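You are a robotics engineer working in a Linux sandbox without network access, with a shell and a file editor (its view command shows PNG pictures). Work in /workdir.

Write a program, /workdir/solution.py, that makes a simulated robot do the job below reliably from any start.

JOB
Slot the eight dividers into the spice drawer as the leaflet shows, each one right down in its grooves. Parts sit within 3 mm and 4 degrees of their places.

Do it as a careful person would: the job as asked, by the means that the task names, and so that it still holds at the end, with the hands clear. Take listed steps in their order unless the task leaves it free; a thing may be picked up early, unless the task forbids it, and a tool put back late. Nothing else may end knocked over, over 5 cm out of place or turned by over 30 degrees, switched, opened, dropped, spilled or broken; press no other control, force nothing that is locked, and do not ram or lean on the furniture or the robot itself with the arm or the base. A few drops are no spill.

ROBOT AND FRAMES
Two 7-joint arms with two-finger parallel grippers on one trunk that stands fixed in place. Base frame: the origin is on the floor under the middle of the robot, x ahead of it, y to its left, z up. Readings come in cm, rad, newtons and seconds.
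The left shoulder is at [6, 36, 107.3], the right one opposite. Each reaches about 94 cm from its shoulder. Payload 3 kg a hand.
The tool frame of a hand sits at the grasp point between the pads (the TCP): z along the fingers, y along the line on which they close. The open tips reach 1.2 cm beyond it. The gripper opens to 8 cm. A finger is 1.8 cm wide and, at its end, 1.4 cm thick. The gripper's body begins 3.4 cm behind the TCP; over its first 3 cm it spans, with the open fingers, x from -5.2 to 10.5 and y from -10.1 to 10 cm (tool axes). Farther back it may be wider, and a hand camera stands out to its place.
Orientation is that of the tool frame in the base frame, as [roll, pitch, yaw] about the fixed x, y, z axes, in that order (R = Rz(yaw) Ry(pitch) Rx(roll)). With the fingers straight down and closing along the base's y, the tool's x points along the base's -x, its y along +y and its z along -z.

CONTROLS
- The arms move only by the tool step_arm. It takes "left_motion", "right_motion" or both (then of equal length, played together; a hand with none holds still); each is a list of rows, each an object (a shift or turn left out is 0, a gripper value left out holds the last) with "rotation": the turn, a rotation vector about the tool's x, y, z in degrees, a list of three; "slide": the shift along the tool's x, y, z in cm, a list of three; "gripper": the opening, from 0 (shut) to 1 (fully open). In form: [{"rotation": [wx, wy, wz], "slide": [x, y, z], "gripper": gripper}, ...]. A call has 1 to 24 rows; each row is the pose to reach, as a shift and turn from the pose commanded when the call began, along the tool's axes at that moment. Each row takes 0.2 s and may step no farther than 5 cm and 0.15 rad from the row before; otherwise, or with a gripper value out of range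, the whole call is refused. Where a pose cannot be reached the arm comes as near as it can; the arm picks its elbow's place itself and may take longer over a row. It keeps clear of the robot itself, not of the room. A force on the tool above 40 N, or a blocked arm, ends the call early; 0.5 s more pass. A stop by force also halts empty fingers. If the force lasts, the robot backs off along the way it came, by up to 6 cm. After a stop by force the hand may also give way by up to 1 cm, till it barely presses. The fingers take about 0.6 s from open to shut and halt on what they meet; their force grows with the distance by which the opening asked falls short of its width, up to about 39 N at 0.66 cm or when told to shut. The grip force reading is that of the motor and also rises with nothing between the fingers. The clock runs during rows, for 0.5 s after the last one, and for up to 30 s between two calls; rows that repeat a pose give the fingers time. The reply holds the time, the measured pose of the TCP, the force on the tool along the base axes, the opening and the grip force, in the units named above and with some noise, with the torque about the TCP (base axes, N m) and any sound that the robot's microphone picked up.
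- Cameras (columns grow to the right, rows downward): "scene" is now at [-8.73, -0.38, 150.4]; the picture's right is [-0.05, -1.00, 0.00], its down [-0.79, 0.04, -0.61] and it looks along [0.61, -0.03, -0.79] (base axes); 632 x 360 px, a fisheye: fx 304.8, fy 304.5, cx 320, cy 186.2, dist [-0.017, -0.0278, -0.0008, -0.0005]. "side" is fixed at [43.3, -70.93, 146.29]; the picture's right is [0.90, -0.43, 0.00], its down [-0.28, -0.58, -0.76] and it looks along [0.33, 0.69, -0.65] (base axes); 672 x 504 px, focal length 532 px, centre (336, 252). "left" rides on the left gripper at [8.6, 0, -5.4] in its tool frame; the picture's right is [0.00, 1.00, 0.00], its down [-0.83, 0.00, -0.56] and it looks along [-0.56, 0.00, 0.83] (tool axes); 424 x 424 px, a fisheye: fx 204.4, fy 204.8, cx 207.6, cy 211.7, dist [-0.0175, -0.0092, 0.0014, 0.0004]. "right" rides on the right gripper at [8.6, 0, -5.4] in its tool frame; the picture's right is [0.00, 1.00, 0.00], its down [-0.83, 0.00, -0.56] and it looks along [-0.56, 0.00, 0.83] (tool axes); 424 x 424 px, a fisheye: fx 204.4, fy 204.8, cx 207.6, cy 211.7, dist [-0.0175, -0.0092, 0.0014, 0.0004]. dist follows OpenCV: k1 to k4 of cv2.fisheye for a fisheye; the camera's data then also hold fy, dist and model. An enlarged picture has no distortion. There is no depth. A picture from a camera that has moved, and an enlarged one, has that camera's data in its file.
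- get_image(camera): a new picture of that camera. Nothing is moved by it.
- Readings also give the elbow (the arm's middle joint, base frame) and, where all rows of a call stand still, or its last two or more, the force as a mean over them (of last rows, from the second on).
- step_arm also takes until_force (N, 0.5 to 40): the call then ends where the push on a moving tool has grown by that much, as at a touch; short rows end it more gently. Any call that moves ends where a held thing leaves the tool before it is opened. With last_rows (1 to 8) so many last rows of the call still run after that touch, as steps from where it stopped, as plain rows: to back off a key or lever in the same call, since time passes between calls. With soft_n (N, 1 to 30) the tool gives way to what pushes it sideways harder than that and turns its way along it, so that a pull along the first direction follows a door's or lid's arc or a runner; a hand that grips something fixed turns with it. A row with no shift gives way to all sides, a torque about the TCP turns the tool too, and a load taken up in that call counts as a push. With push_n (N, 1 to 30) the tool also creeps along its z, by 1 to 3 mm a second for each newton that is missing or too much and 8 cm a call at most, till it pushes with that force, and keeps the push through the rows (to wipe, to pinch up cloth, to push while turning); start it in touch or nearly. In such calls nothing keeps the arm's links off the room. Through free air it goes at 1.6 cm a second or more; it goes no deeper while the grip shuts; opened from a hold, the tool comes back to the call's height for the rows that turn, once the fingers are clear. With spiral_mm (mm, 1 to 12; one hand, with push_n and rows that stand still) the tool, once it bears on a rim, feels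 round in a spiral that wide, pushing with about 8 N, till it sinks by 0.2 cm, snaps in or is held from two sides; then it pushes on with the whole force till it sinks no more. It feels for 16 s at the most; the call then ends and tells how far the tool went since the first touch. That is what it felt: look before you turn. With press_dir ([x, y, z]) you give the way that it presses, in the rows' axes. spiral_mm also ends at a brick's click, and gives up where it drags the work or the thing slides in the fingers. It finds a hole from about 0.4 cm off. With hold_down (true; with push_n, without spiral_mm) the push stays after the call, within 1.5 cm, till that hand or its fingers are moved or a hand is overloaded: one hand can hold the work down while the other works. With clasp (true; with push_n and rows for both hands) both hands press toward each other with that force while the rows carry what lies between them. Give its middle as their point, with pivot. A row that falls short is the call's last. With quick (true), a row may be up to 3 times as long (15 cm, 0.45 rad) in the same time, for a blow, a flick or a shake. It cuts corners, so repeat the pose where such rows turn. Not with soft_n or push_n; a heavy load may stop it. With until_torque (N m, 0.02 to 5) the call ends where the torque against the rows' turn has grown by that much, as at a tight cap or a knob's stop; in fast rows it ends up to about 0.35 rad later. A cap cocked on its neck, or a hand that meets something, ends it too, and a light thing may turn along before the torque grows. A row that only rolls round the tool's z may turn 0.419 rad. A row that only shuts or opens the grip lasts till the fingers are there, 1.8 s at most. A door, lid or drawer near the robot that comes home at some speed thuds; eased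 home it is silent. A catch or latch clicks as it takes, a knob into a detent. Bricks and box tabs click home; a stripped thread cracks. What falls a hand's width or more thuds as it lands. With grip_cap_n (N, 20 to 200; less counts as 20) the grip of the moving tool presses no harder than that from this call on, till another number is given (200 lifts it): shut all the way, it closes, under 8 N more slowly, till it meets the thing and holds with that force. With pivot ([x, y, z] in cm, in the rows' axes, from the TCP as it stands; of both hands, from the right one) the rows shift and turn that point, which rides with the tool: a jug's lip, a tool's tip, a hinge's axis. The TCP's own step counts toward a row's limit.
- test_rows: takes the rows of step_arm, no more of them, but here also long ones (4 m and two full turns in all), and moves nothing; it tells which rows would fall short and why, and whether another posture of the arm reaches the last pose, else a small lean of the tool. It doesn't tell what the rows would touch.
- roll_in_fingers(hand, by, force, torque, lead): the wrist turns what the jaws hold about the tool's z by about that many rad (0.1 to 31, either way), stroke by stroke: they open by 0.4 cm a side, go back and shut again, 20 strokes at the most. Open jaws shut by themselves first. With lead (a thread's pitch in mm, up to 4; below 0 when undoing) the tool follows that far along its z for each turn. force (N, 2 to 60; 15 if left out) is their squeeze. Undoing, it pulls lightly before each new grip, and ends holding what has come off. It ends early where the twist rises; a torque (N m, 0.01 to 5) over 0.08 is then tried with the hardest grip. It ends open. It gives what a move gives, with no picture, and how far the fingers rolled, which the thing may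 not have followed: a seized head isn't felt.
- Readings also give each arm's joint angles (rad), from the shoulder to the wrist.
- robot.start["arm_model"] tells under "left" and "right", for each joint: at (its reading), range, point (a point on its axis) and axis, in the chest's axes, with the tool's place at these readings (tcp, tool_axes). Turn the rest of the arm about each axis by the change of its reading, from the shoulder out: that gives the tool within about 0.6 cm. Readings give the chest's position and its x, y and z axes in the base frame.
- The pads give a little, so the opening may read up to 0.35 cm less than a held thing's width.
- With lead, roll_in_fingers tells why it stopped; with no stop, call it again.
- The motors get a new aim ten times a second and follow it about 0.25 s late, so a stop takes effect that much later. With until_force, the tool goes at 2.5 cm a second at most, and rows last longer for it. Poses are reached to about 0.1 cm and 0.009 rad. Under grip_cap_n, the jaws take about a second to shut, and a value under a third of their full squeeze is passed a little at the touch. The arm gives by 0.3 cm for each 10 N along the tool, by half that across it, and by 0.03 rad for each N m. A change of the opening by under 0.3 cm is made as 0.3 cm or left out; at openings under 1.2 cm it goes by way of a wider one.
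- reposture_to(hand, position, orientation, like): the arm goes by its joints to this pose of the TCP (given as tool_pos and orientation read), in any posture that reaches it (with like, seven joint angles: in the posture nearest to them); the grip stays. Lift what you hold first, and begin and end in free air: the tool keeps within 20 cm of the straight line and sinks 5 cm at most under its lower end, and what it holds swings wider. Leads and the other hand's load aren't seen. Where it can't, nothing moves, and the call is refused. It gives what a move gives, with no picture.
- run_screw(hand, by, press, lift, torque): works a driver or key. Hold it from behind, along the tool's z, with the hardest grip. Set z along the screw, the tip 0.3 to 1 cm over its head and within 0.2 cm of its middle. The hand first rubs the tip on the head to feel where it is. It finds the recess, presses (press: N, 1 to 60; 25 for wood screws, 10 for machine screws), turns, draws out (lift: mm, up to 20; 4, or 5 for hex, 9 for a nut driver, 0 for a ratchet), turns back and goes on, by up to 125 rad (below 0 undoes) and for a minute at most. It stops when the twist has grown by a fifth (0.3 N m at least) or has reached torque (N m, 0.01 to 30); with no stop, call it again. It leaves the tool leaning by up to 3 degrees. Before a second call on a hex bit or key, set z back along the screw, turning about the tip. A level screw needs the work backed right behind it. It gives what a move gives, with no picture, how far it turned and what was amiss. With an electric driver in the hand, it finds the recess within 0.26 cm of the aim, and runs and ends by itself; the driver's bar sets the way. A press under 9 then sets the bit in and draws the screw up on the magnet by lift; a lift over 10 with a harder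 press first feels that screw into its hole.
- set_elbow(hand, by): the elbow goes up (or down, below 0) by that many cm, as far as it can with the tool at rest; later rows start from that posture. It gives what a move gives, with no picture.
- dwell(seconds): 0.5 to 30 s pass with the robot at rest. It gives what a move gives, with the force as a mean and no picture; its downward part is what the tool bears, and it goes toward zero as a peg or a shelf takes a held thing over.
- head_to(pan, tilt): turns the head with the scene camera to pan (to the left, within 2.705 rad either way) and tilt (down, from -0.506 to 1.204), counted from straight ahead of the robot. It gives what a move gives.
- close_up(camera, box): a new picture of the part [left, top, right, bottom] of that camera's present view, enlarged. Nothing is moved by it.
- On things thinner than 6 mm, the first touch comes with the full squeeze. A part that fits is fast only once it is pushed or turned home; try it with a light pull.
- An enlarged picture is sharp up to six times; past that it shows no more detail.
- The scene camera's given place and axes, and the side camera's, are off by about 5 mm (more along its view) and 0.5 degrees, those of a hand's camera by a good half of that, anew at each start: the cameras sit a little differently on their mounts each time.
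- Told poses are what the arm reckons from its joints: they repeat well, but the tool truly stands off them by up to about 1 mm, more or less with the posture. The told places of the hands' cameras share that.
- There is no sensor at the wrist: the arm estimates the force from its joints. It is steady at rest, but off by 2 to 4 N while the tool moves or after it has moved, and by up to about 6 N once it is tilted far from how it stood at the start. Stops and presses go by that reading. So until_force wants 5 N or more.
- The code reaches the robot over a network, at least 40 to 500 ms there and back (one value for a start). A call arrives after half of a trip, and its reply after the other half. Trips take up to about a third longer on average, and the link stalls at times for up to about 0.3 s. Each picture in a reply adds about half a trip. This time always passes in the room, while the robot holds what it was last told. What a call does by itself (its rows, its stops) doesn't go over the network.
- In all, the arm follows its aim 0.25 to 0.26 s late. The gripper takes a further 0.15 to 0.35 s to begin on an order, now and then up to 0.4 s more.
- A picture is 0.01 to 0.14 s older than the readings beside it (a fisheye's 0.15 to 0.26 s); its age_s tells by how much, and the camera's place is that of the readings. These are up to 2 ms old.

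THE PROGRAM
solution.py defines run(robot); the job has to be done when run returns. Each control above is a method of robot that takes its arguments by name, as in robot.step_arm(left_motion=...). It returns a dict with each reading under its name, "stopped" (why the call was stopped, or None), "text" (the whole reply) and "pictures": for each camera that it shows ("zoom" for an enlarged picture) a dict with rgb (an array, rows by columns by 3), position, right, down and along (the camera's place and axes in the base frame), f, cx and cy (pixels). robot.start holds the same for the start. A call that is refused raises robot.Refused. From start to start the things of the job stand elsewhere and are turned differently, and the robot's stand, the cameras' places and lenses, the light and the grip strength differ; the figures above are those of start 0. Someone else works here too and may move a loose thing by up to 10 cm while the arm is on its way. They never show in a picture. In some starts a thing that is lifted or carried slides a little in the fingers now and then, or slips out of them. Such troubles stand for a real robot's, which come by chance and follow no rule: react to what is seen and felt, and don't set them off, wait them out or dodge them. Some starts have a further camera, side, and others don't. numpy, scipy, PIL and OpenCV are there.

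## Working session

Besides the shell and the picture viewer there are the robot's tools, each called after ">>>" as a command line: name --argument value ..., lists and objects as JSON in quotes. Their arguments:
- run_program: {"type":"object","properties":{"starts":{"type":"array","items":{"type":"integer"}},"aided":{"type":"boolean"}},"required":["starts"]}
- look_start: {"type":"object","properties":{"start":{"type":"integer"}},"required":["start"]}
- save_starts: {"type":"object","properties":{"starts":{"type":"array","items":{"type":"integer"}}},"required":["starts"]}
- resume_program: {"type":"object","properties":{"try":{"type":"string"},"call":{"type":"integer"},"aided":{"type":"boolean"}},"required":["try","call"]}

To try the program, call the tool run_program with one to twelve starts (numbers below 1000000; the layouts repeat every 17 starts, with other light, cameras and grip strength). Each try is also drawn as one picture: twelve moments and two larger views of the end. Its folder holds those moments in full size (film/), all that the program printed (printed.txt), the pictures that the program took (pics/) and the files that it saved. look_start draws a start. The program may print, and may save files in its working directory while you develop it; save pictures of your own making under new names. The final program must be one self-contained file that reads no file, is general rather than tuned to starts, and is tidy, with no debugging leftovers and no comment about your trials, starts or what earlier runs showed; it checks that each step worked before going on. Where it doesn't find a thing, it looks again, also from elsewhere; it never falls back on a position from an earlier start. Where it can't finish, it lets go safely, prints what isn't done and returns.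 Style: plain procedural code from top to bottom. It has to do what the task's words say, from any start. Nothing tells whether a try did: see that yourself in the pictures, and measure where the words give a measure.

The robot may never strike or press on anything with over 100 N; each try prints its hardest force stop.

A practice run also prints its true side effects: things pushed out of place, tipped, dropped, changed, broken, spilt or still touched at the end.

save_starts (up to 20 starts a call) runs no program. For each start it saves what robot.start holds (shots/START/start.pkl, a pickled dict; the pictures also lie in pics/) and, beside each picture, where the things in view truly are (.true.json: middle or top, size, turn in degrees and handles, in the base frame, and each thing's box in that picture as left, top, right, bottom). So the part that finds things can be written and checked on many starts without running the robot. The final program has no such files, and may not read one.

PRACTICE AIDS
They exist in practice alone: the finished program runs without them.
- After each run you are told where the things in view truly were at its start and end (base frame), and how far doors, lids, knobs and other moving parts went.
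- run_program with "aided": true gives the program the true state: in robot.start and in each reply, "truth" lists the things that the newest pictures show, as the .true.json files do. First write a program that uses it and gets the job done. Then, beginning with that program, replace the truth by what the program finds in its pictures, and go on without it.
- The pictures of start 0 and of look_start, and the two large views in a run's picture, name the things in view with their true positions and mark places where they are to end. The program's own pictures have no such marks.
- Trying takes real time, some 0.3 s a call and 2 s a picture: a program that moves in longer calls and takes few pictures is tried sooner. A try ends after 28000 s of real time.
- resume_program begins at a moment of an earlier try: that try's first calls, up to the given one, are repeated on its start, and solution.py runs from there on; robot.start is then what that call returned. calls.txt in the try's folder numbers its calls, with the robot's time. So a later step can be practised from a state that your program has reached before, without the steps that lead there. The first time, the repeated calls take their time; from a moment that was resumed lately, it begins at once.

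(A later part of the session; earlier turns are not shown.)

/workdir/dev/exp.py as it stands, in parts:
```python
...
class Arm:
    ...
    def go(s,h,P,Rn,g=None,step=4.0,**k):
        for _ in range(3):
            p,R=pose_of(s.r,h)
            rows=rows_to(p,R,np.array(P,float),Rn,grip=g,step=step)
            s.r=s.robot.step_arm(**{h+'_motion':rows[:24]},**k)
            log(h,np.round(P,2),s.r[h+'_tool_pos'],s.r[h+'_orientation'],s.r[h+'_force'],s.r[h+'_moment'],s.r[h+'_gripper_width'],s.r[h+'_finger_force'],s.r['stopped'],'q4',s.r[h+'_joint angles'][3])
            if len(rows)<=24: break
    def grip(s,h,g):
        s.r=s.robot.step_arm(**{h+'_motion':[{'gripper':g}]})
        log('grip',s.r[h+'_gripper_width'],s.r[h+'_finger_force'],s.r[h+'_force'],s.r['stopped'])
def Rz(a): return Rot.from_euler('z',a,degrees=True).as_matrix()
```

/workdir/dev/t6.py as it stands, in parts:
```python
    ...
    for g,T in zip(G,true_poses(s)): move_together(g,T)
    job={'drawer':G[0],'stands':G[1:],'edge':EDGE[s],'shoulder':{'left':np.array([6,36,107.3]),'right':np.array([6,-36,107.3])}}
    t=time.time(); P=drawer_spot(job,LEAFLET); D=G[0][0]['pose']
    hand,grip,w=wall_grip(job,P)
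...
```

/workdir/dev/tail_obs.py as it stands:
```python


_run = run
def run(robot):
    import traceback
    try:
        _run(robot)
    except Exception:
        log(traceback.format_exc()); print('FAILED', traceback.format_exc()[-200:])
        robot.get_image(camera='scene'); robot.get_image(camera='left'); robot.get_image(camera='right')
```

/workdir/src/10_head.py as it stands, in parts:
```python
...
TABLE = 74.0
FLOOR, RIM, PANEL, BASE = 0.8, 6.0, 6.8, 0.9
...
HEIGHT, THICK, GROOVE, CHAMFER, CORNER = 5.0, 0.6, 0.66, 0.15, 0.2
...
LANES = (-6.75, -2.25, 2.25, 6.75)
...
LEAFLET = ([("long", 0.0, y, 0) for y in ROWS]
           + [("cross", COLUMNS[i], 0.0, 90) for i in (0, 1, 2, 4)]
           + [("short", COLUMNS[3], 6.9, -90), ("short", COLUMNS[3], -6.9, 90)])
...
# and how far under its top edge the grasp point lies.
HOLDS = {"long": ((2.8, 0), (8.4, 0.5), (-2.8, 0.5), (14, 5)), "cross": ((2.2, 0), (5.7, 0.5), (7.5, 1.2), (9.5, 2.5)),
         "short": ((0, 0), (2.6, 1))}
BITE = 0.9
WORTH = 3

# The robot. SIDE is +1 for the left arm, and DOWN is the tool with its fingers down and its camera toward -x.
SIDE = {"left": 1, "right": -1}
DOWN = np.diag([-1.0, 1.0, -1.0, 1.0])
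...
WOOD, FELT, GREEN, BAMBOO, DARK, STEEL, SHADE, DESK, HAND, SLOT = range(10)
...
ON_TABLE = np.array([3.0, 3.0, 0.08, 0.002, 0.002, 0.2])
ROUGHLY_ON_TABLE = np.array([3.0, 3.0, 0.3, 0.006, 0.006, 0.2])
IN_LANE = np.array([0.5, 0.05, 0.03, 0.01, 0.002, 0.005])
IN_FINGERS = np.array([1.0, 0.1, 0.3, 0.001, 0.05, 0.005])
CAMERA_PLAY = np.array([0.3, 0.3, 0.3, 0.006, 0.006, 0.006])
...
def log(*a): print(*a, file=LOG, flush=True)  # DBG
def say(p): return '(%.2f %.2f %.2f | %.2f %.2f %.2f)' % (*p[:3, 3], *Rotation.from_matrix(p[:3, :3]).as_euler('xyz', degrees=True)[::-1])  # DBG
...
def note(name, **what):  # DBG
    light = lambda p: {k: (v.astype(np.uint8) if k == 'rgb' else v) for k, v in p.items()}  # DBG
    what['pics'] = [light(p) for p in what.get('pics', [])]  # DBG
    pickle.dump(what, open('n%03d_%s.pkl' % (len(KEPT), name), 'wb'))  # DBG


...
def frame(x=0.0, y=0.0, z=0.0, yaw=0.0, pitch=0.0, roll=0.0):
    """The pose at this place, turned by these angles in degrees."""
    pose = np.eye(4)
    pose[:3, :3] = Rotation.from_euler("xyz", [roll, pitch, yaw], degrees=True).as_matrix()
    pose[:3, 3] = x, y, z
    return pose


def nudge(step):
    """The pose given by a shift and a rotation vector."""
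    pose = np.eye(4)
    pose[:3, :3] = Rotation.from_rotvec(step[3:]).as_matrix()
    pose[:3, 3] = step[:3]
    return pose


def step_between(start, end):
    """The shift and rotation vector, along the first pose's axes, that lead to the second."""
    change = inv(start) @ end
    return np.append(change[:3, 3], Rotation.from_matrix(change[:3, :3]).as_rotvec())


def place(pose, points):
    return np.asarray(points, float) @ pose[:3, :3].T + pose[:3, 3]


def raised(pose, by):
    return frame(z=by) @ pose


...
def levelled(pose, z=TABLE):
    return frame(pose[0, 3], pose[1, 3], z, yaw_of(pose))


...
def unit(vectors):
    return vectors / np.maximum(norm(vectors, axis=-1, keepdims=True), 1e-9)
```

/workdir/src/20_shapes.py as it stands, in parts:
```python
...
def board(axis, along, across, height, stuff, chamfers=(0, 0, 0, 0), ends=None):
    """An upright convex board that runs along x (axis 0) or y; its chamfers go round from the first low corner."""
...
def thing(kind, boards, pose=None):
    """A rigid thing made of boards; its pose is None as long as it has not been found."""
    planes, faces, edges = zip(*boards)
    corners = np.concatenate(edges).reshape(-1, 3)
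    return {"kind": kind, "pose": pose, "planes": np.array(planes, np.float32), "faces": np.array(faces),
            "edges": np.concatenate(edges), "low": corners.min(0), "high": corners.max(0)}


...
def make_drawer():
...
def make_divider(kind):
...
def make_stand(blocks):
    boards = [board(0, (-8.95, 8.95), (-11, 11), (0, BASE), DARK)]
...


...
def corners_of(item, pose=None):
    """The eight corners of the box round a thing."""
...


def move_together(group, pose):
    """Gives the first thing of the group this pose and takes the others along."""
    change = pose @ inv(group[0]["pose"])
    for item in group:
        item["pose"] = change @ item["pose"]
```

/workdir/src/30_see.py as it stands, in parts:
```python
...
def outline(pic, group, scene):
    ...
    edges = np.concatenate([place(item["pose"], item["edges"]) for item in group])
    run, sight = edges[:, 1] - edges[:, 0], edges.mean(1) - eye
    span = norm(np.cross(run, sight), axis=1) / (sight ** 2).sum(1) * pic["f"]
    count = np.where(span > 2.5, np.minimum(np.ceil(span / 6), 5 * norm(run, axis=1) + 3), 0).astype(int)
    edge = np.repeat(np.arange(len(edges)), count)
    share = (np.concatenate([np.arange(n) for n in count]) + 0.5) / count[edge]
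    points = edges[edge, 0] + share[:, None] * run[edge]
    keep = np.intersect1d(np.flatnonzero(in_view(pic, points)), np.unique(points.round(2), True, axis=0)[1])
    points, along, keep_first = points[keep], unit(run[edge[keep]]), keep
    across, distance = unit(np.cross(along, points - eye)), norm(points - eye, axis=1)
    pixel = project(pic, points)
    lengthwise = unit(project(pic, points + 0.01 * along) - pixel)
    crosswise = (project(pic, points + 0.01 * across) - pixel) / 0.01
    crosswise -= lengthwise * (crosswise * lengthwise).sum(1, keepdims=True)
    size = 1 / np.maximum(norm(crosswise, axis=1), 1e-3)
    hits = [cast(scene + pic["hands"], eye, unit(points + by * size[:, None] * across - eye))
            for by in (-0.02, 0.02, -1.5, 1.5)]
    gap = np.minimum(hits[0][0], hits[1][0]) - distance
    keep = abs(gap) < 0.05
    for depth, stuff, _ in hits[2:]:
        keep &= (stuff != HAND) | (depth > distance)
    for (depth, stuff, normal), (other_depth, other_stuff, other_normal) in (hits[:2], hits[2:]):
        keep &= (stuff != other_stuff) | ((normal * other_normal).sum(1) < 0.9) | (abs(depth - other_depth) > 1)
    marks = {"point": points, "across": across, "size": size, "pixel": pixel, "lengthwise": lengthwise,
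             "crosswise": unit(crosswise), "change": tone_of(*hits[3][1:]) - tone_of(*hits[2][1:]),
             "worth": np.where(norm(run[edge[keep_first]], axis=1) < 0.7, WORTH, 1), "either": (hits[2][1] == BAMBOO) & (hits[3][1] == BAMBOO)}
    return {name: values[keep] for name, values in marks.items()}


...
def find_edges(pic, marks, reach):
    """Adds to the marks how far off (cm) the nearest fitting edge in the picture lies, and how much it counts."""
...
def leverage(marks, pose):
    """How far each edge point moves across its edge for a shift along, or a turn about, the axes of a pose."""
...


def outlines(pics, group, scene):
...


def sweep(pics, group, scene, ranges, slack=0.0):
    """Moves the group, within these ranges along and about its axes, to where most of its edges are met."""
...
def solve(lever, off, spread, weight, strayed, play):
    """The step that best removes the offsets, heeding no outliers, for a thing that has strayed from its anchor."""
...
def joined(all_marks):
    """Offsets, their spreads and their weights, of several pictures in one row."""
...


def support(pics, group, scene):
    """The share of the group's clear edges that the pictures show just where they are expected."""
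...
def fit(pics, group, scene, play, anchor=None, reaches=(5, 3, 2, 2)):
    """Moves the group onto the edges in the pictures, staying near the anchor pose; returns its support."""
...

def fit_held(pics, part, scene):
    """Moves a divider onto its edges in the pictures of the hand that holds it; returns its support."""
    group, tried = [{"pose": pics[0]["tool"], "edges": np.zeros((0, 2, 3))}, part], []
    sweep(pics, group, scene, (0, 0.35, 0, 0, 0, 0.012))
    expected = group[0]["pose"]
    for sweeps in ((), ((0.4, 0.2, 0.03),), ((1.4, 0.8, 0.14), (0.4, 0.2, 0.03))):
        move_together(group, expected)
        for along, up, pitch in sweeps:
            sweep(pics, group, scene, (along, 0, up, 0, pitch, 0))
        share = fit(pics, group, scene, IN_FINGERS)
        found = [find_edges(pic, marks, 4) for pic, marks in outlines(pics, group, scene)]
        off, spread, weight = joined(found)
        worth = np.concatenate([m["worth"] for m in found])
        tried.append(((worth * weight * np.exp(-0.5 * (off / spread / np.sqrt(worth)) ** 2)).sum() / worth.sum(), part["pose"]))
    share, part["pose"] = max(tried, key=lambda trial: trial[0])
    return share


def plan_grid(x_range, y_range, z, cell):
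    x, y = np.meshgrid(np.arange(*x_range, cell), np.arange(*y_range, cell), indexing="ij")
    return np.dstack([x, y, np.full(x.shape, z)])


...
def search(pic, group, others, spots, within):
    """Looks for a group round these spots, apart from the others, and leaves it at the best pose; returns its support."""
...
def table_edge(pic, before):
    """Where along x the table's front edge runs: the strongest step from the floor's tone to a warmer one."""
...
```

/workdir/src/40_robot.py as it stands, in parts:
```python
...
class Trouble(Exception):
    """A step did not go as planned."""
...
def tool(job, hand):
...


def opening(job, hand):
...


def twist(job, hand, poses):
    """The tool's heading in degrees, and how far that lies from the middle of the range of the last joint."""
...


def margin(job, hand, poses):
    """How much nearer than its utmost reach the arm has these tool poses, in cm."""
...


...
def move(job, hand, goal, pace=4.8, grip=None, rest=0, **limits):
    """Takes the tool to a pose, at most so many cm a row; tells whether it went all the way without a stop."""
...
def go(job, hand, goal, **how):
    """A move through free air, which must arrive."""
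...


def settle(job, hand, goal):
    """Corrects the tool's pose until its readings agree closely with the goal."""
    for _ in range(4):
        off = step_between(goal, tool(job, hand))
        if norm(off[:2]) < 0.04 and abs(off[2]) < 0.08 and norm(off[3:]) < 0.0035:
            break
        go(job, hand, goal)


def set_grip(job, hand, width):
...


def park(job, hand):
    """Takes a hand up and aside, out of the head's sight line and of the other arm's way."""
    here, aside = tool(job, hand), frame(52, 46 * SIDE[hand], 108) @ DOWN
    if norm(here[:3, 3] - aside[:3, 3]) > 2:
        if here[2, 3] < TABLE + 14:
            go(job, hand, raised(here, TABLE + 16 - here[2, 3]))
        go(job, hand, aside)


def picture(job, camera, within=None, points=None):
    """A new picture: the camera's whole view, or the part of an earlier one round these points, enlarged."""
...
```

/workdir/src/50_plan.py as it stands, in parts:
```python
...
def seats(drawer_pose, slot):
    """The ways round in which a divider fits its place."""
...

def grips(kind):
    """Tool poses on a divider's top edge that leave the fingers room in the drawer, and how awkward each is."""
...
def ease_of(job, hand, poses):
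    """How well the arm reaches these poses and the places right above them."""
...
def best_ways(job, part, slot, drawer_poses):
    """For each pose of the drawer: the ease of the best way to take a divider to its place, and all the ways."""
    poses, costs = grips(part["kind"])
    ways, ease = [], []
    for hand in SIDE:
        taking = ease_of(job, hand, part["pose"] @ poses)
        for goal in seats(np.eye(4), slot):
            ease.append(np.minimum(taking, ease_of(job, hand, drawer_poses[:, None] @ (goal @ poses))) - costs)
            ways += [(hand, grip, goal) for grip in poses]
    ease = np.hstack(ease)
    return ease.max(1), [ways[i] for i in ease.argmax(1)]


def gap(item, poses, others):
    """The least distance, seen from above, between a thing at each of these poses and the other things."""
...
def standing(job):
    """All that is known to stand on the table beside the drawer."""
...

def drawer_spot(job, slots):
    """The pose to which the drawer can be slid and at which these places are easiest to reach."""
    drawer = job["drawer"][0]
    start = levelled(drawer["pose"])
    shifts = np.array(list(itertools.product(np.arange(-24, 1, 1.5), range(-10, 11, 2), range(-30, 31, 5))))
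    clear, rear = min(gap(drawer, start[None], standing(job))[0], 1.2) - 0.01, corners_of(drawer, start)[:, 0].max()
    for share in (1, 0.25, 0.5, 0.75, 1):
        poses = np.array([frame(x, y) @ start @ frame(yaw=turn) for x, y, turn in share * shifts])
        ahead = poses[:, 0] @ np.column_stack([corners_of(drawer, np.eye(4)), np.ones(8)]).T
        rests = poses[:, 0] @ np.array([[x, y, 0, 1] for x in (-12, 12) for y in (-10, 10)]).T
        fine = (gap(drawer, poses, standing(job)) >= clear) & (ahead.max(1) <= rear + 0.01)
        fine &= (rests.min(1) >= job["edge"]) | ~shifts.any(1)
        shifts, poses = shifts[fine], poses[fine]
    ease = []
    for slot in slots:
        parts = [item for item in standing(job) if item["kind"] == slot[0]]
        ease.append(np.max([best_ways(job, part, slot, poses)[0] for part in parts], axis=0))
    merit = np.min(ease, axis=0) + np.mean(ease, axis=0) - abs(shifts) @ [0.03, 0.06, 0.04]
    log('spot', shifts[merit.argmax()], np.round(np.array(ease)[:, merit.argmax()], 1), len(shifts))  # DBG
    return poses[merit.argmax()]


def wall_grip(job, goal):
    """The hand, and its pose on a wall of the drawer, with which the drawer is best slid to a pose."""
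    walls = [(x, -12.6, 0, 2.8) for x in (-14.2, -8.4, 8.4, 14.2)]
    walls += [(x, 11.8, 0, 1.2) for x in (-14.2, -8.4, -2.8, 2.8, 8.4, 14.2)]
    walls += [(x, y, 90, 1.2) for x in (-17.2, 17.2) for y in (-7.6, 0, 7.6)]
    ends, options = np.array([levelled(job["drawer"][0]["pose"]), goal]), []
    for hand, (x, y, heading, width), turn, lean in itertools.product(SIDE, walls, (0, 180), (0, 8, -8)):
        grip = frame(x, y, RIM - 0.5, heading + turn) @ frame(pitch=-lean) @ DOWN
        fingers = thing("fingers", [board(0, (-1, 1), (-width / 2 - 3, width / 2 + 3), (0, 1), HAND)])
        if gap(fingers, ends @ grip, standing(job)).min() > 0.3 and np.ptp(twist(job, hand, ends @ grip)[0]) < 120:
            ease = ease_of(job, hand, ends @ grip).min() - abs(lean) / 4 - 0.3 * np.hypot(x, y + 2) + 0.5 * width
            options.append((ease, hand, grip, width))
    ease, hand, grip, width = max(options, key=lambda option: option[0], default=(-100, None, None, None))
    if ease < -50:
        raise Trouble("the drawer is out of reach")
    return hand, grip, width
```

```bash
cd /workdir; cp -r src dev/src_v1; cat > src/60_job.py <<'E'
# ---------------------------------------------------------------- finding the things

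def begin(robot):
    """All that the program keeps track of. A group is a piece of furniture and the dividers that stand in it."""
    start, stands = robot.start, []
    for kinds, blocks in ((("long", "short") * 2, (-8.2, -2.2, 2.2, 8.2)), (("cross",) * 4, (-7, 7))):
        parts = [dict(make_divider(kind), pose=frame(x, 0, BASE + HEIGHT, -90)) for kind, x in zip(kinds, LANES)]
        stands.append([dict(make_stand(blocks), pose=np.eye(4))] + parts)
    chest = np.array(start["chest position"]), np.array(start["chest axes"])
    return {"robot": robot, "now": start, "drawer": [dict(make_drawer(), pose=np.eye(4))], "stands": stands,
            "held": None, "mount": {hand: np.eye(4) for hand in SIDE},
            "shoulder": {hand: chest[0] + start["arm_model"][hand]["point"][0] @ chest[1] for hand in SIDE}}


def everything(job):
    return job["drawer"] + standing(job) + ([job["held"]["part"]] if job["held"] else [])


def group_of(job, part):
    return next(group for group in [job["drawer"]] + job["stands"] if any(item is part for item in group))


def over(job, hand, point, height, heading=0):
    """The upright tool pose at this height over the table that is as near to a point as the arm likes."""
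    out = point[:2] - job["shoulder"][hand][:2]
    return frame(*(job["shoulder"][hand][:2] + unit(out) * min(norm(out), 73)), TABLE + height, heading) @ DOWN


def find(job, group, spots, within):
    """Searches for a group round these spots: with the head's camera and, if that fails, with a hand's from above."""
    others = [item for other in [job["drawer"]] + job["stands"] if other is not group for item in other]
    for hand in SIDE:
        park(job, hand)
    job["robot"].head_to(pan=0, tilt=0.62)
    job["now"] = job["robot"].dwell(seconds=0.5)
    table = np.array([[x, y, TABLE + 3] for x in (50, 108) for y in (-66, 66)])
    pic = picture(job, "scene", picture(job, "scene"), table)
    share = search(pic, group, others, spots, within)
    log('find', group[0]['kind'], say(group[0]['pose']), round(share, 2))  # DBG
    note('find', pics=[pic], scene=everything(job), group=group)  # DBG
    for spot in spots:
        if share < 0.5:
            hand = max(free_hands(job), key=lambda name: SIDE[name] * spot[1])
            use(job, hand)
            go(job, hand, over(job, hand, np.array(spot), 30), rest=2)
            share = search(picture(job, hand), group, others, [spot], within)
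            log('find by hand', group[0]['kind'], say(group[0]['pose']), round(share, 2))  # DBG
    if share < 0.5:
        raise Trouble(f"the {group[0]['kind']} was not found")


def locate(job, pics, group, play=ON_TABLE):
    """Measures where a group is from a hand's pictures; if it is not about where it was, it is searched for anew."""
    before = levelled(group[0]["pose"])
    tried = [(fit(pics, group, everything(job), play, before), group[0]["pose"])]
    if tried[0][0] < 0.65:
        move_together(group, before)
        sweep(pics, group, everything(job), (4, 4, 0, 0, 0, 0.1), 0.3)
        sweep(pics, group, everything(job), (1, 1, 0, 0, 0, 0.04), 0.1)
        tried.append((fit(pics, group, everything(job), play, reaches=(6, 4, 3, 2, 2)), group[0]["pose"]))
    share, pose = max(tried, key=lambda trial: trial[0])
    move_together(group, pose)
    log('locate', group[0]['kind'], say(group[0]['pose']), round(share, 2), np.round(step_between(before, group[0]['pose']) * [1, 1, 1, 100, 100, 100], 2))  # DBG
    note('locate', pics=pics, scene=everything(job), group=group)  # DBG
    if share < (0.4 if apart(group[0], before) < 1.5 else 0.6):
        move_together(group, before)
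        find(job, group, [before[:2, 3]], 14)
        raise Trouble(f"the {group[0]['kind']} was not where it had been")


def look_over(job, hand, group):
    """Measures a group from above."""
    use(job, hand)
    go(job, hand, over(job, hand, group[0]["pose"][:3, 3], 20), rest=2)
    pic = picture(job, hand)
    locate(job, [pic], group, ROUGHLY_ON_TABLE)
    return pic


def calibrate(job, hand):
    """Measures how the hand's camera sits on its mount, from views of the drawer from three sides."""
    drawer, lens = job["drawer"], frame(8.6, 0, -5.4)
    pics = [look_over(job, hand, drawer)]
    for heading in (-55, -110):
        go(job, hand, over(job, hand, drawer[0]["pose"][:3, 3], 15, heading * SIDE[hand]), rest=2)
        pics.append(picture(job, hand))
    anchor, play, told = levelled(drawer[0]["pose"]), np.append(ON_TABLE, CAMERA_PLAY), job["mount"][hand]
    mount = told
    for reach in (9, 6, 4, 3, 2, 2):
        seen = [(pic, find_edges(pic, marks, reach)) for pic, marks in outlines(pics, drawer, everything(job))]
        pose = drawer[0]["pose"]
        lever = np.vstack([np.hstack([leverage(m, pose), -leverage(m, pic["tool"] @ mount @ lens)]) for pic, m in seen])
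        strayed = np.append(step_between(anchor, pose), step_between(lens, mount @ lens))
        step = solve(lever, *joined([marks for _, marks in seen]), strayed, play)
        move_together(drawer, pose @ nudge(step[:6]))
        old, mount = mount, mount @ lens @ nudge(step[6:]) @ inv(lens)
        for pic in pics:
            pic["eye"] = pic["tool"] @ mount @ inv(pic["tool"] @ old) @ pic["eye"]
    log('calibrate', hand, np.round(step_between(lens, mount @ lens) * [1, 1, 1, 100, 100, 100], 2), say(drawer[0]['pose']), [round(float(support([p], drawer, everything(job))), 2) for p in pics])  # DBG
    note('calibrate', pics=pics, scene=everything(job), group=drawer)  # DBG
    if min(support([pic], drawer, everything(job)) for pic in pics) < 0.5:
        raise Trouble(f"the views of the {hand} hand's camera do not agree")
    job["mount"][hand] = mount


def find_table_edge(job, hand):
    """Measures how near the robot the table ends."""
    nearest, y = corners_of(job["drawer"][0])[:, 0].min(), job["drawer"][0]["pose"][1, 3]
    for back in (0, 8):
        go(job, hand, over(job, hand, np.array([nearest + 2 - back, y]), 28), rest=2)
        job["edge"], strength = table_edge(picture(job, hand), nearest + 3)
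        log('edge', job['edge'], strength)  # DBG
        if strength > 0.2:
            return
    raise Trouble("the table's edge was not found")


def examine(job, hand, part, grip):
    """Measures how a divider stands, from above and beside the spot where it would be held."""
    group = group_of(job, part)
    views = [raised(part["pose"] @ grip, 8) @ frame(y=aside) for aside in (-7, 7)]
    use(job, hand)
    go(job, hand, max(views, key=lambda view: margin(job, hand, view)), grip=0.35, rest=2)
    pics = [picture(job, hand)]
    locate(job, pics, group)
    before = part['pose']  # DBG
    share = fit_standing(pics, part, everything(job), group is not job["drawer"])
    log('part', part['kind'], round(share, 2), np.round(step_between(before, part['pose']) * [1, 1, 1, 100, 100, 100], 2))  # DBG
    note('part', pics=pics, scene=everything(job), group=[part], before=before)  # DBG
    if share < 0.55:
        raise Trouble(f"a {part['kind']} divider is not where it was left")


def look_at_work(job):
    """Measures the drawer, and how the divider sits in the fingers, in the same pictures; tells how far it had slid."""
    hand, part, grip = (job["held"][name] for name in ("hand", "part", "grip"))
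    before = part["pose"] = tool(job, hand) @ inv(grip)
    whole = picture(job, hand)
    near = [place(tool(job, hand), [[low, -2, 0], [high, 2, 0]]) for low, high in ((-3, 4.5), (4, 10))]
    pics = [whole] + [picture(job, hand, whole, points) for points in near]
    locate(job, pics, job["drawer"])
    before = part["pose"] = tool(job, hand) @ inv(grip)
    share = fit_held(pics, part, everything(job))
    log('held', part['kind'], round(share, 2), np.round(step_between(before, part['pose']) * [1, 1, 1, 100, 100, 100], 2), 'in drawer', say(inv(job['drawer'][0]['pose']) @ part['pose']))  # DBG
    note('held', pics=pics, scene=everything(job), group=[part], before=before)  # DBG
    if share < 0.25:
        raise Trouble("the divider in the fingers could not be made out")
    job["held"]["grip"] = inv(part["pose"]) @ tool(job, hand)
    return step_between(before, part["pose"])


# ---------------------------------------------------------------- handling

def slide_drawer(job, goal):
    """Takes the drawer by a wall, slides it over the table toward a pose and measures where it has come to."""
    drawer = job["drawer"]
    hand, grip, width = wall_grip(job, goal)
    use(job, hand)
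    go(job, hand, raised(drawer[0]["pose"] @ grip, 9), grip=(width + 2.4) / 8, rest=2)
    locate(job, [picture(job, hand)], drawer)
    go(job, hand, raised(drawer[0]["pose"] @ grip, 3))
    go(job, hand, drawer[0]["pose"] @ grip, pace=1.5, until_force=8)
    set_grip(job, hand, 0)
    if abs(opening(job, hand) - width) > 0.5:
        raise Trouble("the fingers did not close on the drawer's wall")
    grip = inv(drawer[0]["pose"]) @ tool(job, hand)
    move(job, hand, levelled(goal, drawer[0]["pose"][2, 3]) @ grip, pace=1, until_force=20)
    move_together(drawer, levelled(tool(job, hand) @ inv(grip)))
    set_grip(job, hand, width + 2)
    lift_clear(job, hand)
    look_over(job, hand, drawer)


def take(job, hand, part, grip):
    """Takes a standing divider by its top edge and lifts it out."""
    group = group_of(job, part)
    go(job, hand, raised(part["pose"] @ grip, 6), rest=2)
    locate(job, [picture(job, hand)], group)
    go(job, hand, raised(part["pose"] @ grip, 2.6))
    go(job, hand, part["pose"] @ grip, pace=1, until_force=8)
    settle(job, hand, part["pose"] @ grip)
    set_grip(job, hand, 0)
    if abs(opening(job, hand) - THICK) > 0.25:
        raise Trouble("the fingers did not close on the divider")
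    off = step_between(grip, inv(part["pose"]) @ tool(job, hand)) * [1, 0, 1, 0, 1, 0]
    group[:] = [item for item in group if item is not part]
    job["held"] = {"hand": hand, "part": part, "grip": grip @ nudge(off),
                   "group": group, "place": inv(group[0]["pose"]) @ part["pose"]}
    go(job, hand, raised(tool(job, hand), 9), pace=2.5)


def note_let_go(job):
    """Counts the held divider as standing again in the place that it was last over."""
    held, job["held"] = job["held"], None
    held["part"]["pose"] = held["group"][0]["pose"] @ held["place"]
    held["group"].append(held["part"])


def insert(job, goal):
    """Carries the held divider over its grooves, lowers it to the drawer's floor and lets go."""
    held, drawer = job["held"], job["drawer"][0]
    hand, along = held["hand"], 0.0

    def aim(height):
        return drawer["pose"] @ goal @ frame(x=along, z=height) @ held["grip"]

    here = tool(job, hand)
    go(job, hand, frame(min(0, 72 - (here @ inv(held["grip"]))[0, 3])) @ here, pace=3.5)
    go(job, hand, aim(9), pace=3.5, rest=2)
    look_at_work(job)
    held["group"], held["place"] = job["drawer"], goal
    for _ in range(4):
        go(job, hand, aim(6.4), pace=1.5)
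        go(job, hand, aim(5.7), pace=1, rest=2)
        look_at_work(job)
        settle(job, hand, aim(5.7))
        press_down(job, hand, aim(3.6))
        slid = look_at_work(job)
        if step_between(tool(job, hand), aim(3.6))[2] < 0.6 and abs(slid[4]) < 0.04:
            break
        along += 0.3 * np.sign(slid[4]) * (abs(slid[4]) > 0.02)
    else:
        raise Trouble("the divider does not enter its grooves")
    press_down(job, hand, aim(-0.3))
    log('down', say(inv(drawer['pose']) @ tool(job, hand) @ inv(job['held']['grip'])))  # DBG
    if step_between(tool(job, hand), aim(0))[2] > 0.5:
        raise Trouble("the divider stops short of the drawer's floor")
    set_grip(job, hand, 1.8)
    note_let_go(job)
    lift_clear(job, hand)


# ---------------------------------------------------------------- the steps of the job

def get_bearings(job):
    """Finds the drawer, the stands and the table's edge, and measures the hands' cameras."""
    attempt(job, find, job["drawer"], [(78, 0)], 22)
    for group in job["stands"]:
        attempt(job, find, group, [(78, -33), (78, 33)], 22)
    for hand in ("right", "left"):
        attempt(job, calibrate, hand)
        attempt(job, look_over, hand, max(job["stands"], key=lambda group: group[0]["pose"][1, 3] * SIDE[hand]))
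    attempt(job, find_table_edge, "left")


def bring_near(job, slots):
    """Slides the drawer until the arms reach these places in it about as well as they can."""
    for _ in range(4):
        goal, best = drawer_spot(job, slots)
        if worst_ease(job, slots, job["drawer"][0]["pose"][None])[0] >= max(min(best - 2, 3), -20):
            return
        slide_drawer(job, goal)
    if worst_ease(job, slots, job["drawer"][0]["pose"][None])[0] < -50:
        raise Trouble("the drawer could not be brought into reach")


def put_in(job, part, slot):
    """Gets a divider into its place, from whatever state an earlier attempt has left, and checks it there."""
    if best_ways(job, part, slot, job["drawer"][0]["pose"][None])[0][0] < -50:
        bring_near(job, [slot])
    _, [(hand, grip, goal)] = best_ways(job, part, slot, job["drawer"][0]["pose"][None])
    use(job, hand)
    if not job["held"]:
        examine(job, hand, part, grip)
        if is_seated(job, part, slot):
            return
        _, [(hand, grip, goal)] = best_ways(job, part, slot, job["drawer"][0]["pose"][None])
        use(job, hand)
        take(job, hand, part, grip)
    insert(job, goal)
    examine(job, hand, part, grip)
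    if not is_seated(job, part, slot):
        raise Trouble(f"a {part['kind']} divider is not right down in its grooves")


def is_seated(job, part, slot):
    off = min(apart(part, pose) for pose in seats(job["drawer"][0]["pose"], slot))
    log('seated', round(off, 2))  # DBG
    return off < 0.3


def put_back(job, home):
    """Slides the drawer back to just short of where it stood."""
    goal = frame(-1.5) @ home
    for _ in range(3):
        if apart(job["drawer"][0], home) > 4.5:
            slide_drawer(job, goal)


def recover(job):
    """After a mishap: frees the hands, lifts them clear, and takes note of a divider that has left the fingers."""
    if job["held"] and opening(job, job["held"]["hand"]) < THICK / 2:
        note_let_go(job)
    for hand in free_hands(job):
        if job["now"][hand + "_finger_force"] > 5:
            set_grip(job, hand, opening(job, hand) + 1.2)
    for hand in SIDE:
        lift_clear(job, hand)


def attempt(job, step, *details):
    """Carries out a step; after a mishap it recovers and begins the step again, up to five times."""
    for left in range(5, -1, -1):
        try:
            return step(job, *details)
        except (Trouble, job["robot"].Refused) as trouble:
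            log('TROUBLE', trouble)  # DBG
            recover(job)
            if not left:
                raise
            print(f"Trying again: {trouble}.")


def give_up(job):
    """Sets a divider that is still held down where it came from, and lets go of it."""
    if job["held"]:
        held = job["held"]
        goal = held["group"][0]["pose"] @ held["place"] @ held["grip"]
        move(job, held["hand"], raised(goal, 9), pace=3)
        move(job, held["hand"], goal, pace=1, until_force=8)
        set_grip(job, held["hand"], 1.8)
        note_let_go(job)


def run(robot):
    job, to_do = begin(robot), list(LEAFLET)
    try:
        get_bearings(job)
        home = levelled(job["drawer"][0]["pose"])
        attempt(job, bring_near, to_do)
        while to_do:
            log('=====', to_do[0], job['now']['time'])  # DBG
            parts = [item for item in standing(job) if item["kind"] == to_do[0][0]]
            part = max(parts, key=lambda item: best_ways(job, item, to_do[0], job["drawer"][0]["pose"][None])[0][0])
            attempt(job, put_in, part, to_do[0])
            to_do.pop(0)
        attempt(job, put_back, home)
        print("All eight dividers are down in their grooves.")
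    except (Trouble, robot.Refused) as trouble:
        print(f"Stopped: {trouble}. Not done: {', '.join(slot[0] + ' divider' for slot in to_do) or 'drawer back'}.")
        give_up(job)
    for hand in SIDE:
        park(job, hand)
E
python3 - <<'E'
import re
def sub(f,a,b,n=1):
    s=open(f).read(); assert a in s,(f,a); open(f,'w').write(s.replace(a,b,n))
f='/workdir/src/40_robot.py'
sub(f,'''    for _ in range(4):
        off = step_between(goal, tool(job, hand))
        if norm(off[:2]) < 0.04 and abs(off[2]) < 0.08 and norm(off[3:]) < 0.0035:
            break
        go(job, hand, goal)
''','''    for _ in range(3):
        off = step_between(goal, tool(job, hand))
        if norm(off[:2]) < 0.05 and abs(off[2]) < 0.12 and abs(off[3:]).max() < 0.0045:
            break
        go(job, hand, goal)


def press_down(job, hand, goal):
    """Lowers the tool toward a pose until something bears it; past a mere brush it goes on in a short, slow step."""
    free = job["now"][hand + "_force"][2]
    for _ in range(4):
        if move(job, hand, goal, pace=0.5, until_force=7, rest=2):
            break
        above = tool(job, hand)[2, 3] - goal[2, 3]
        go(job, hand, raised(tool(job, hand), -np.clip(above, 0, 0.3)), pace=0.1, rest=2)
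        if above < 0.5 or job["now"][hand + "_force"][2] - free > 6:
            break
''')
sub(f,'''def park(job, hand):
    """Takes a hand up and aside, out of the head's sight line and of the other arm's way."""
    here, aside = tool(job, hand), frame(52, 46 * SIDE[hand], 108) @ DOWN
    if norm(here[:3, 3] - aside[:3, 3]) > 2:
        if here[2, 3] < TABLE + 14:
            go(job, hand, raised(here, TABLE + 16 - here[2, 3]))
        go(job, hand, aside)
''','''def free_hands(job):
    return [hand for hand in SIDE if not job["held"] or job["held"]["hand"] != hand]


def lift_clear(job, hand):
    """Takes a hand straight up until it, and a divider in it, pass over everything."""
    under = TABLE + 13.5 - tool(job, hand)[2, 3]
    if under > 0.5:
        move(job, hand, raised(tool(job, hand), under), pace=3)


def park(job, hand):
    """Takes a hand up and aside, out of the head's sight line and of the other arm's way."""
    aside = frame(52, 46 * SIDE[hand], 108) @ DOWN
    if norm(tool(job, hand)[:3, 3] - aside[:3, 3]) > 2:
        lift_clear(job, hand)
        move(job, hand, aside)


def use(job, hand):
    """Clears the other arm out of this one's way."""
    park(job, "left" if hand == "right" else "right")
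''')
f='/workdir/src/20_shapes.py'
sub(f,'''def move_together(''','''def apart(item, pose):
    """How far the farthest corner of a thing is from where it would be at this pose."""
    return norm(corners_of(item) - corners_of(item, pose), axis=1).max()


def move_together(''')
f='/workdir/src/50_plan.py'
sub(f,'''    poses, costs = grips(part["kind"])
    ways, ease = [], []
    for hand in SIDE:
        taking = ease_of(job, hand, part["pose"] @ poses)
''','''    held = job["held"] if job["held"] and job["held"]["part"] is part else None
    poses, costs = (held["grip"][None], 0) if held else grips(part["kind"])
    ways, ease = [], []
    for hand in [held["hand"]] if held else SIDE:
        taking = np.inf if held else ease_of(job, hand, part["pose"] @ poses)
''')
sub(f,'''def drawer_spot(job, slots):
    """The pose to which the drawer can be slid and at which these places are easiest to reach."""''','''def eases(job, slots, drawer_poses):
    """For each of these places and each pose of the drawer: how easily a divider of its kind is put in."""
    parts = standing(job) + ([job["held"]["part"]] if job["held"] else [])
    return np.array([np.max([best_ways(job, part, slot, drawer_poses)[0] for part in parts
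                             if part["kind"] == slot[0]], axis=0) for slot in slots])


def worst_ease(job, slots, drawer_poses):
    return eases(job, slots, drawer_poses).min(0)


def drawer_spot(job, slots):
    """The pose to which the drawer can be slid and at which these places are easiest to reach, and that ease."""''')
sub(f,'''    ease = []
    for slot in slots:
        parts = [item for item in standing(job) if item["kind"] == slot[0]]
        ease.append(np.max([best_ways(job, part, slot, poses)[0] for part in parts], axis=0))
    merit = np.min(ease, axis=0) + np.mean(ease, axis=0) - abs(shifts) @ [0.03, 0.06, 0.04]
    log('spot', shifts[merit.argmax()], np.round(np.array(ease)[:, merit.argmax()], 1), len(shifts))  # DBG
    return poses[merit.argmax()]
''','''    ease = eases(job, slots, poses)
    best = np.argmax(ease.min(0) + ease.mean(0) - abs(shifts) @ [0.03, 0.06, 0.06])
    log('spot', shifts[best], np.round(ease[:, best], 1), len(shifts), 'now', eases(job, slots, start[None])[:, 0].round(1))  # DBG
    return poses[best], ease[:, best].min()
''')
s=open(f).read(); i=s.index('def wall_grip')
open(f,'w').write(s[:i]+'''def wall_grip(job, goal):
    """The hand and its pose on a wall of the drawer that reach well and slide it to a pose with the least twisting."""
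    across = (-14.2, -8.4, -2.8, 2.8, 8.4, 14.2)
    walls = [(x, -12.6, 0, 2.8) for x in across] + [(x, 11.8, 0, 1.2) for x in across]
    walls += [(x, y, 90, 1.2) for x in (-17.2, 17.2) for y in (-7.6, 0, 7.6)]
    ends, options = np.array([levelled(job["drawer"][0]["pose"]), goal]), []
    right, back, turning = unit(step_between(*ends)[[0, 1, 5]] * [1, 1, 13])
    for hand, (x, y, heading, width), turn, lean in itertools.product(free_hands(job), walls, (0, 180), (0, 8, -8)):
        grip = frame(x, y, RIM - 0.1, heading + turn) @ frame(pitch=-lean) @ DOWN
        fingers = thing("fingers", [board(0, (-1, 1), (-width / 2 - 3, width / 2 + 3), (0, 1), HAND)])
        if gap(fingers, ends @ grip, standing(job)).min() > 0.3 and np.ptp(twist(job, hand, ends @ grip)[0]) < 120:
            twisting, leading = abs(13 * turning - x * back + (y + 2) * right), x * right + (y + 2) * back
            ease = ease_of(job, hand, ends @ grip).min() - abs(lean) / 4 - 0.5 * twisting + 0.1 * leading
            options.append((ease, hand, grip, width))
    ease, hand, grip, width = max(options, key=lambda option: option[0], default=(-100, None, None, None))
    if ease < -50:
        raise Trouble("the drawer is out of reach")
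    return hand, grip, width


''')
f='/workdir/src/10_head.py'
sub(f,'"cross": ((2.2, 0), (5.7, 0.5), (7.5, 1.2), (9.5, 2.5)),','"cross": ((5.7, 0), (7.5, 0.7), (9.5, 2.5), (2.2, 5)),')
sub(f,'IN_FINGERS =','IN_GROOVES = np.array([0.05, 0.03, 0.5, 0.002, 0.03, 0.002])\nIN_FINGERS =')
f='/workdir/src/30_see.py'
s=open(f).read(); i=s.index('def fit_held'); j=s.index('def plan_grid')
open(f,'w').write(s[:i]+'''def agreement(pics, group, scene):
    """How closely the pictures show the edges of the group, from 0 to 1, with the short ones counting more."""
    found = [find_edges(pic, marks, 4) for pic, marks in outlines(pics, group, scene)]
    if not found:
        return 0.0
    off, spread, weight = joined(found)
    worth = np.concatenate([marks["worth"] for marks in found])
    return (worth * weight * np.exp(-0.5 * (off / spread) ** 2 / worth)).sum() / worth.sum()


def best_fit(pics, group, scene, play, guesses):
    """Fits the group from each guess: a pose, the sweeps from there and a handicap. It is left at the best."""
    tried = []
    for pose, sweeps, handicap in guesses:
        move_together(group, pose)
        for ranges in sweeps:
            sweep(pics, group, scene, ranges)
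        fit(pics, group, scene, play)
        tried.append((agreement(pics, group, scene) - handicap, group[0]["pose"]))
    move_together(group, max(tried, key=lambda trial: trial[0])[1])
    log('   tried', np.round([t[0] for t in tried], 2))  # DBG
    return support(pics, group, scene)


def fit_held(pics, part, scene):
    """Moves a divider onto its edges in the pictures of the hand that holds it; returns its support."""
    group = [{"pose": pics[0]["tool"], "edges": np.zeros((0, 2, 3))}, part]
    sweep(pics, group, scene, (0, 0.35, 0, 0, 0, 0.012))
    pose, near, far = group[0]["pose"], (0.4, 0, 0.2, 0, 0.03, 0), (1.4, 0, 0.8, 0, 0.14, 0)
    return best_fit(pics, group, scene, IN_FINGERS, [(pose, [], 0), (pose, [near], 0.03), (pose, [far, near], 0.06)])


def fit_standing(pics, part, scene, in_lane):
    """Moves a divider onto its edges, along its lane or up and down its grooves; returns its support."""
    pose = part["pose"]
    if in_lane:
        sweeps = [(3, 0, 0, 0, 0, 0), (0.5, 0, 0, 0, 0, 0)]
        guesses = [(pose, [], 0), (pose, sweeps, 0.02)] + [(pose @ frame(yaw=180), sweeps, 0.02)] * (part["kind"] == "short")
    else:
        guesses = [(pose, [], 0), (raised(pose, 2.5), [(0, 0, 3, 0, 0.2, 0), (0.3, 0, 0.5, 0, 0.04, 0)], 0.05)]
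    return best_fit(pics, [part], scene, IN_LANE if in_lane else IN_GROOVES, guesses)


'''+s[j:])
sub(f,'''    points, along, keep_first = points[keep], unit(run[edge[keep]]), keep
''','''    points, along, length = points[keep], unit(run[edge[keep]]), norm(run[edge[keep]], axis=1)
''')
sub(f,'''             "worth": np.where(norm(run[edge[keep_first]], axis=1) < 0.7, WORTH, 1), "either": (hits[2][1] == BAMBOO) & (hits[3][1] == BAMBOO)}''','''             "worth": np.where(length < 0.7, 3, 1), "either": (hits[2][1] == BAMBOO) & (hits[3][1] == BAMBOO)}''')
sub('/workdir/src/10_head.py','WORTH = 3\n','')
E
sed -i "s/'edge':EDGE\[s\]/'held':None,'edge':EDGE[s]/; s/P=drawer_spot(job,LEAFLET)/P=drawer_spot(job,LEAFLET)[0]/" dev/t6.py; export OMP_NUM_THREADS=1; python3 dev/t6.py | cut -c1-200; python3 dev/bench.py 0 2 v; ./build.sh dev dev/tail_obs.py
```

```text
 0 0.5s d=(-12,0,5) l(3,-13) | 8 l 2.8 0 m15 w8 | 8 l 2.8 0 m8 w8 | 6 r 7.5 0 m3 w6 | 8 r 5.7 0 m6 w8 | 8 r 5.7 0 m9 w8 | 8 r 5.7 0 m6 w8 | 6 l 0.0 7 m4 w6 | 6 l 0.0 7 m12 w6
 1 0.3s d=(-12,0,5) l(-3,-13) | 8 l 2.8 0 m15 w8 | 8 l 2.8 0 m9 w8 | 6 r 7.5 0 m3 w6 | 8 r 5.7 0 m5 w8 | 8 r 5.7 0 m8 w8 | 8 r 5.7 0 m14 w8 | 6 l 0.0 7 m4 w6 | 7 l 0.0 0 m14 w7
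 2 0.3s d=(-9,-4,0) l(-8,12) | 8 l 2.8 0 m13 w8 | 8 l 2.8 0 m20 w8 | 8 r 5.7 0 m19 w8 | 8 r 5.7 0 m16 w8 | 8 r 5.7 0 m13 w8 | 8 r 5.7 0 m5 w8 | 8 l 0.0 0 m16 w8 | 8 l 0.0 0 m11 w8
 3 0.4s d=(-12,0,0) l(-3,-13) | 8 l 2.8 0 m19 w8 | 8 l 2.8 0 m12 w8 | 7 r 5.7 0 m5 w7 | 8 r 5.7 0 m9 w8 | 8 r 5.7 0 m12 w8 | 8 r 5.7 0 m8 w8 | 8 l 0.0 0 m5 w8 | 8 l 0.0 0 m17 w8
 4 0.6s d=(-8,0,0) l(-3,-13) | 7 l 8.4 0 m17 w7 | 7 l 8.4 0 m10 w7 | 7 r 5.7 0 m5 w7 | 8 r 5.7 0 m8 w7 | 8 r 5.7 0 m11 w7 | 8 r 5.7 0 m6 w7 | 6 l 0.0 7 m3 w5 | 6 l 0.0 7 m10 w5
 5 0.3s d=(-10,0,5) l(-3,-13) | 8 l 2.8 0 m17 w8 | 8 l 2.8 0 m10 w8 | 7 r 5.7 0 m4 w7 | 8 r 5.7 0 m7 w7 | 8 r 5.7 0 m11 w7 | 8 r 5.7 0 m6 w7 | 7 l 0.0 0 m4 w7 | 8 l 0.0 0 m15 w8
 6 0.4s d=(-15,2,-10) l(-3,-13) | 8 l 2.8 0 m12 w8 | 8 l 2.8 0 m5 w8 | 6 r 7.5 0 m3 w6 | 8 r 5.7 0 m5 w8 | 8 r 5.7 0 m9 w8 | 8 r 5.7 0 m14 w8 | 4 l 0.0 14 m3 w4 | 8 l 0.0 0 m11 w8
 7 0.6s d=(-10,0,-10) l(3,-13) | 8 l 2.8 0 m14 w8 | 8 l 2.8 0 m7 w8 | 5 r 7.5 -7 m3 w5 | 7 r 5.7 0 m4 w7 | 8 r 5.7 0 m7 w8 | 8 r 5.7 0 m13 w8 | 5 l 0.0 7 m3 w5 | 8 l 0.0 0 m13 w8
 8 0.3s d=(-6,-2,0) l(3,-13) | 8 l 2.8 0 m14 w8 | 8 l 2.8 0 m8 w8 | 6 r 7.5 0 m3 w6 | 8 r 5.7 0 m5 w8 | 8 r 5.7 0 m8 w8 | 8 r 5.7 0 m14 w8 | 6 l 0.0 7 m3 w6 | 8 l 0.0 0 m13 w8
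 9 0.6s d=(-10,0,10) l(-3,-13) | 8 l 2.8 0 m15 w8 | 8 l 2.8 0 m8 w8 | 6 r 7.5 0 m3 w6 | 8 r 5.7 0 m6 w8 | 8 r 5.7 0 m9 w8 | 8 r 5.7 0 m15 w8 | 6 l 0.0 7 m4 w6 | 8 l 0.0 0 m14 w8
10 0.7s d=(-14,2,-5) l(-3,-13) | 8 l 2.8 0 m18 w8 | 8 l 2.8 0 m11 w8 | 7 r 5.7 0 m4 w7 | 8 r 5.7 0 m8 w8 | 8 r 5.7 0 m12 w8 | 8 r 5.7 0 m8 w8 | 7 l 0.0 0 m5 w7 | 8 l 0.0 0 m17 w7
11 0.6s d=(-12,4,0) l(-3,-13) | 8 l 2.8 0 m17 w8 | 8 l 2.8 0 m10 w8 | 8 r 5.7 0 m7 w8 | 8 r 5.7 0 m11 w8 | 8 r 5.7 0 m6 w8 | 8 r 5.7 0 m12 w8 | 7 l 0.0 0 m4 w7 | 8 l 0.0 0 m16 w8
12 0.3s d=(-10,0,5) l(-3,-13) | 8 l 2.8 0 m15 w8 | 8 l 2.8 0 m8 w8 | 4 r 7.5 -14 m3 w4 | 6 r 7.5 0 m3 w6 | 7 r 5.7 0 m5 w7 | 8 r 5.7 0 m10 w8 | 6 l 0.0 7 m4 w6 | 7 l 0.0 0 m14 w6
13 0.8s d=(-14,0,0) l(3,-13) | 8 l 2.8 0 m18 w8 | 8 l 2.8 0 m11 w8 | 8 r 5.7 0 m6 w8 | 8 r 5.7 0 m11 w8 | 8 r 5.7 0 m6 w8 | 8 r 5.7 0 m12 w8 | 8 l 0.0 0 m5 w8 | 8 l 0.0 0 m17 w8
14 0.7s d=(-15,0,0) l(-3,-13) | 8 l 2.8 0 m19 w8 | 8 l 2.8 0 m12 w8 | 8 r 5.7 0 m10 w8 | 8 r 5.7 0 m13 w8 | 8 r 5.7 0 m16 w8 | 8 r 5.7 0 m21 w8 | 8 l 0.0 0 m5 w8 | 8 l 0.0 0 m16 w8
15 0.5s d=(-9,-2,-20) r(17,8) | 7 l 2.8 0 m5 w7 | 7 l 8.4 0 m6 w7 | 6 r 7.5 0 m3 w6 | 8 r 5.7 0 m7 w8 | 8 r 5.7 0 m12 w8 | 8 r 5.7 0 m22 w8 | 6 l 0.0 0 m2 w6 | 8 l 0.0 0 m9 w7
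16 0.4s d=(-14,0,0) l(3,-13) | 8 l 2.8 0 m20 w7 | 8 l 2.8 0 m13 w7 | 8 r 5.7 0 m5 w8 | 8 r 5.7 0 m9 w8 | 8 r 5.7 0 m13 w8 | 8 r 5.7 0 m20 w8 | 6 l 0.0 7 m8 w6 | 6 l 0.0 7 m16 w6
long 34 bad 1 mean [ 2.000e-03  1.900e-02  2.900e-02 -2.000e-03  8.230e-01 -3.484e+00] sd [0.042 0.036 0.042 0.004 0.031 1.84 ] minshare 0.72
     start32/n019 [-1.780e-01  2.200e-02 -9.500e-02  5.000e-03  7.730e-01 -8.485e+00]
cross 53 bad 7 mean [ 1.300e-02 -1.800e-02  4.700e-02  2.000e-03  8.130e-01 -5.443e+00] sd [0.064 0.047 0.065 0.007 0.071 2.084] minshare 0.52
     start25/n071 [-0.708  0.003  0.089  0.005  0.795 -2.234]
     start26/n049 [-0.224 -0.049  0.02  -0.003  0.795 -2.19 ]
     start26/n055 [-0.516 -0.065 -0.028  0.003  0.804 -2.191]
     start26/n063 [-0.224 -0.098 -0.003  0.003  0.827 -2.192]
     start31/n063 [-3.020e-01 -1.100e-02  7.300e-02  2.000e-03  8.590e-01 -2.281e+00]
     start37/n066 [-0.219 -0.041  0.025 -0.004  0.785 -2.193]
     start39/n044 [-0.03   0.06  -0.172  0.019  0.842 -5.763]
short 21 bad 0 mean [-0.     0.01  -0.011  0.002  0.812  0.022] sd [0.042 0.056 0.065 0.007 0.074 0.095] minshare 0.6
36s
1092 solution.py
```

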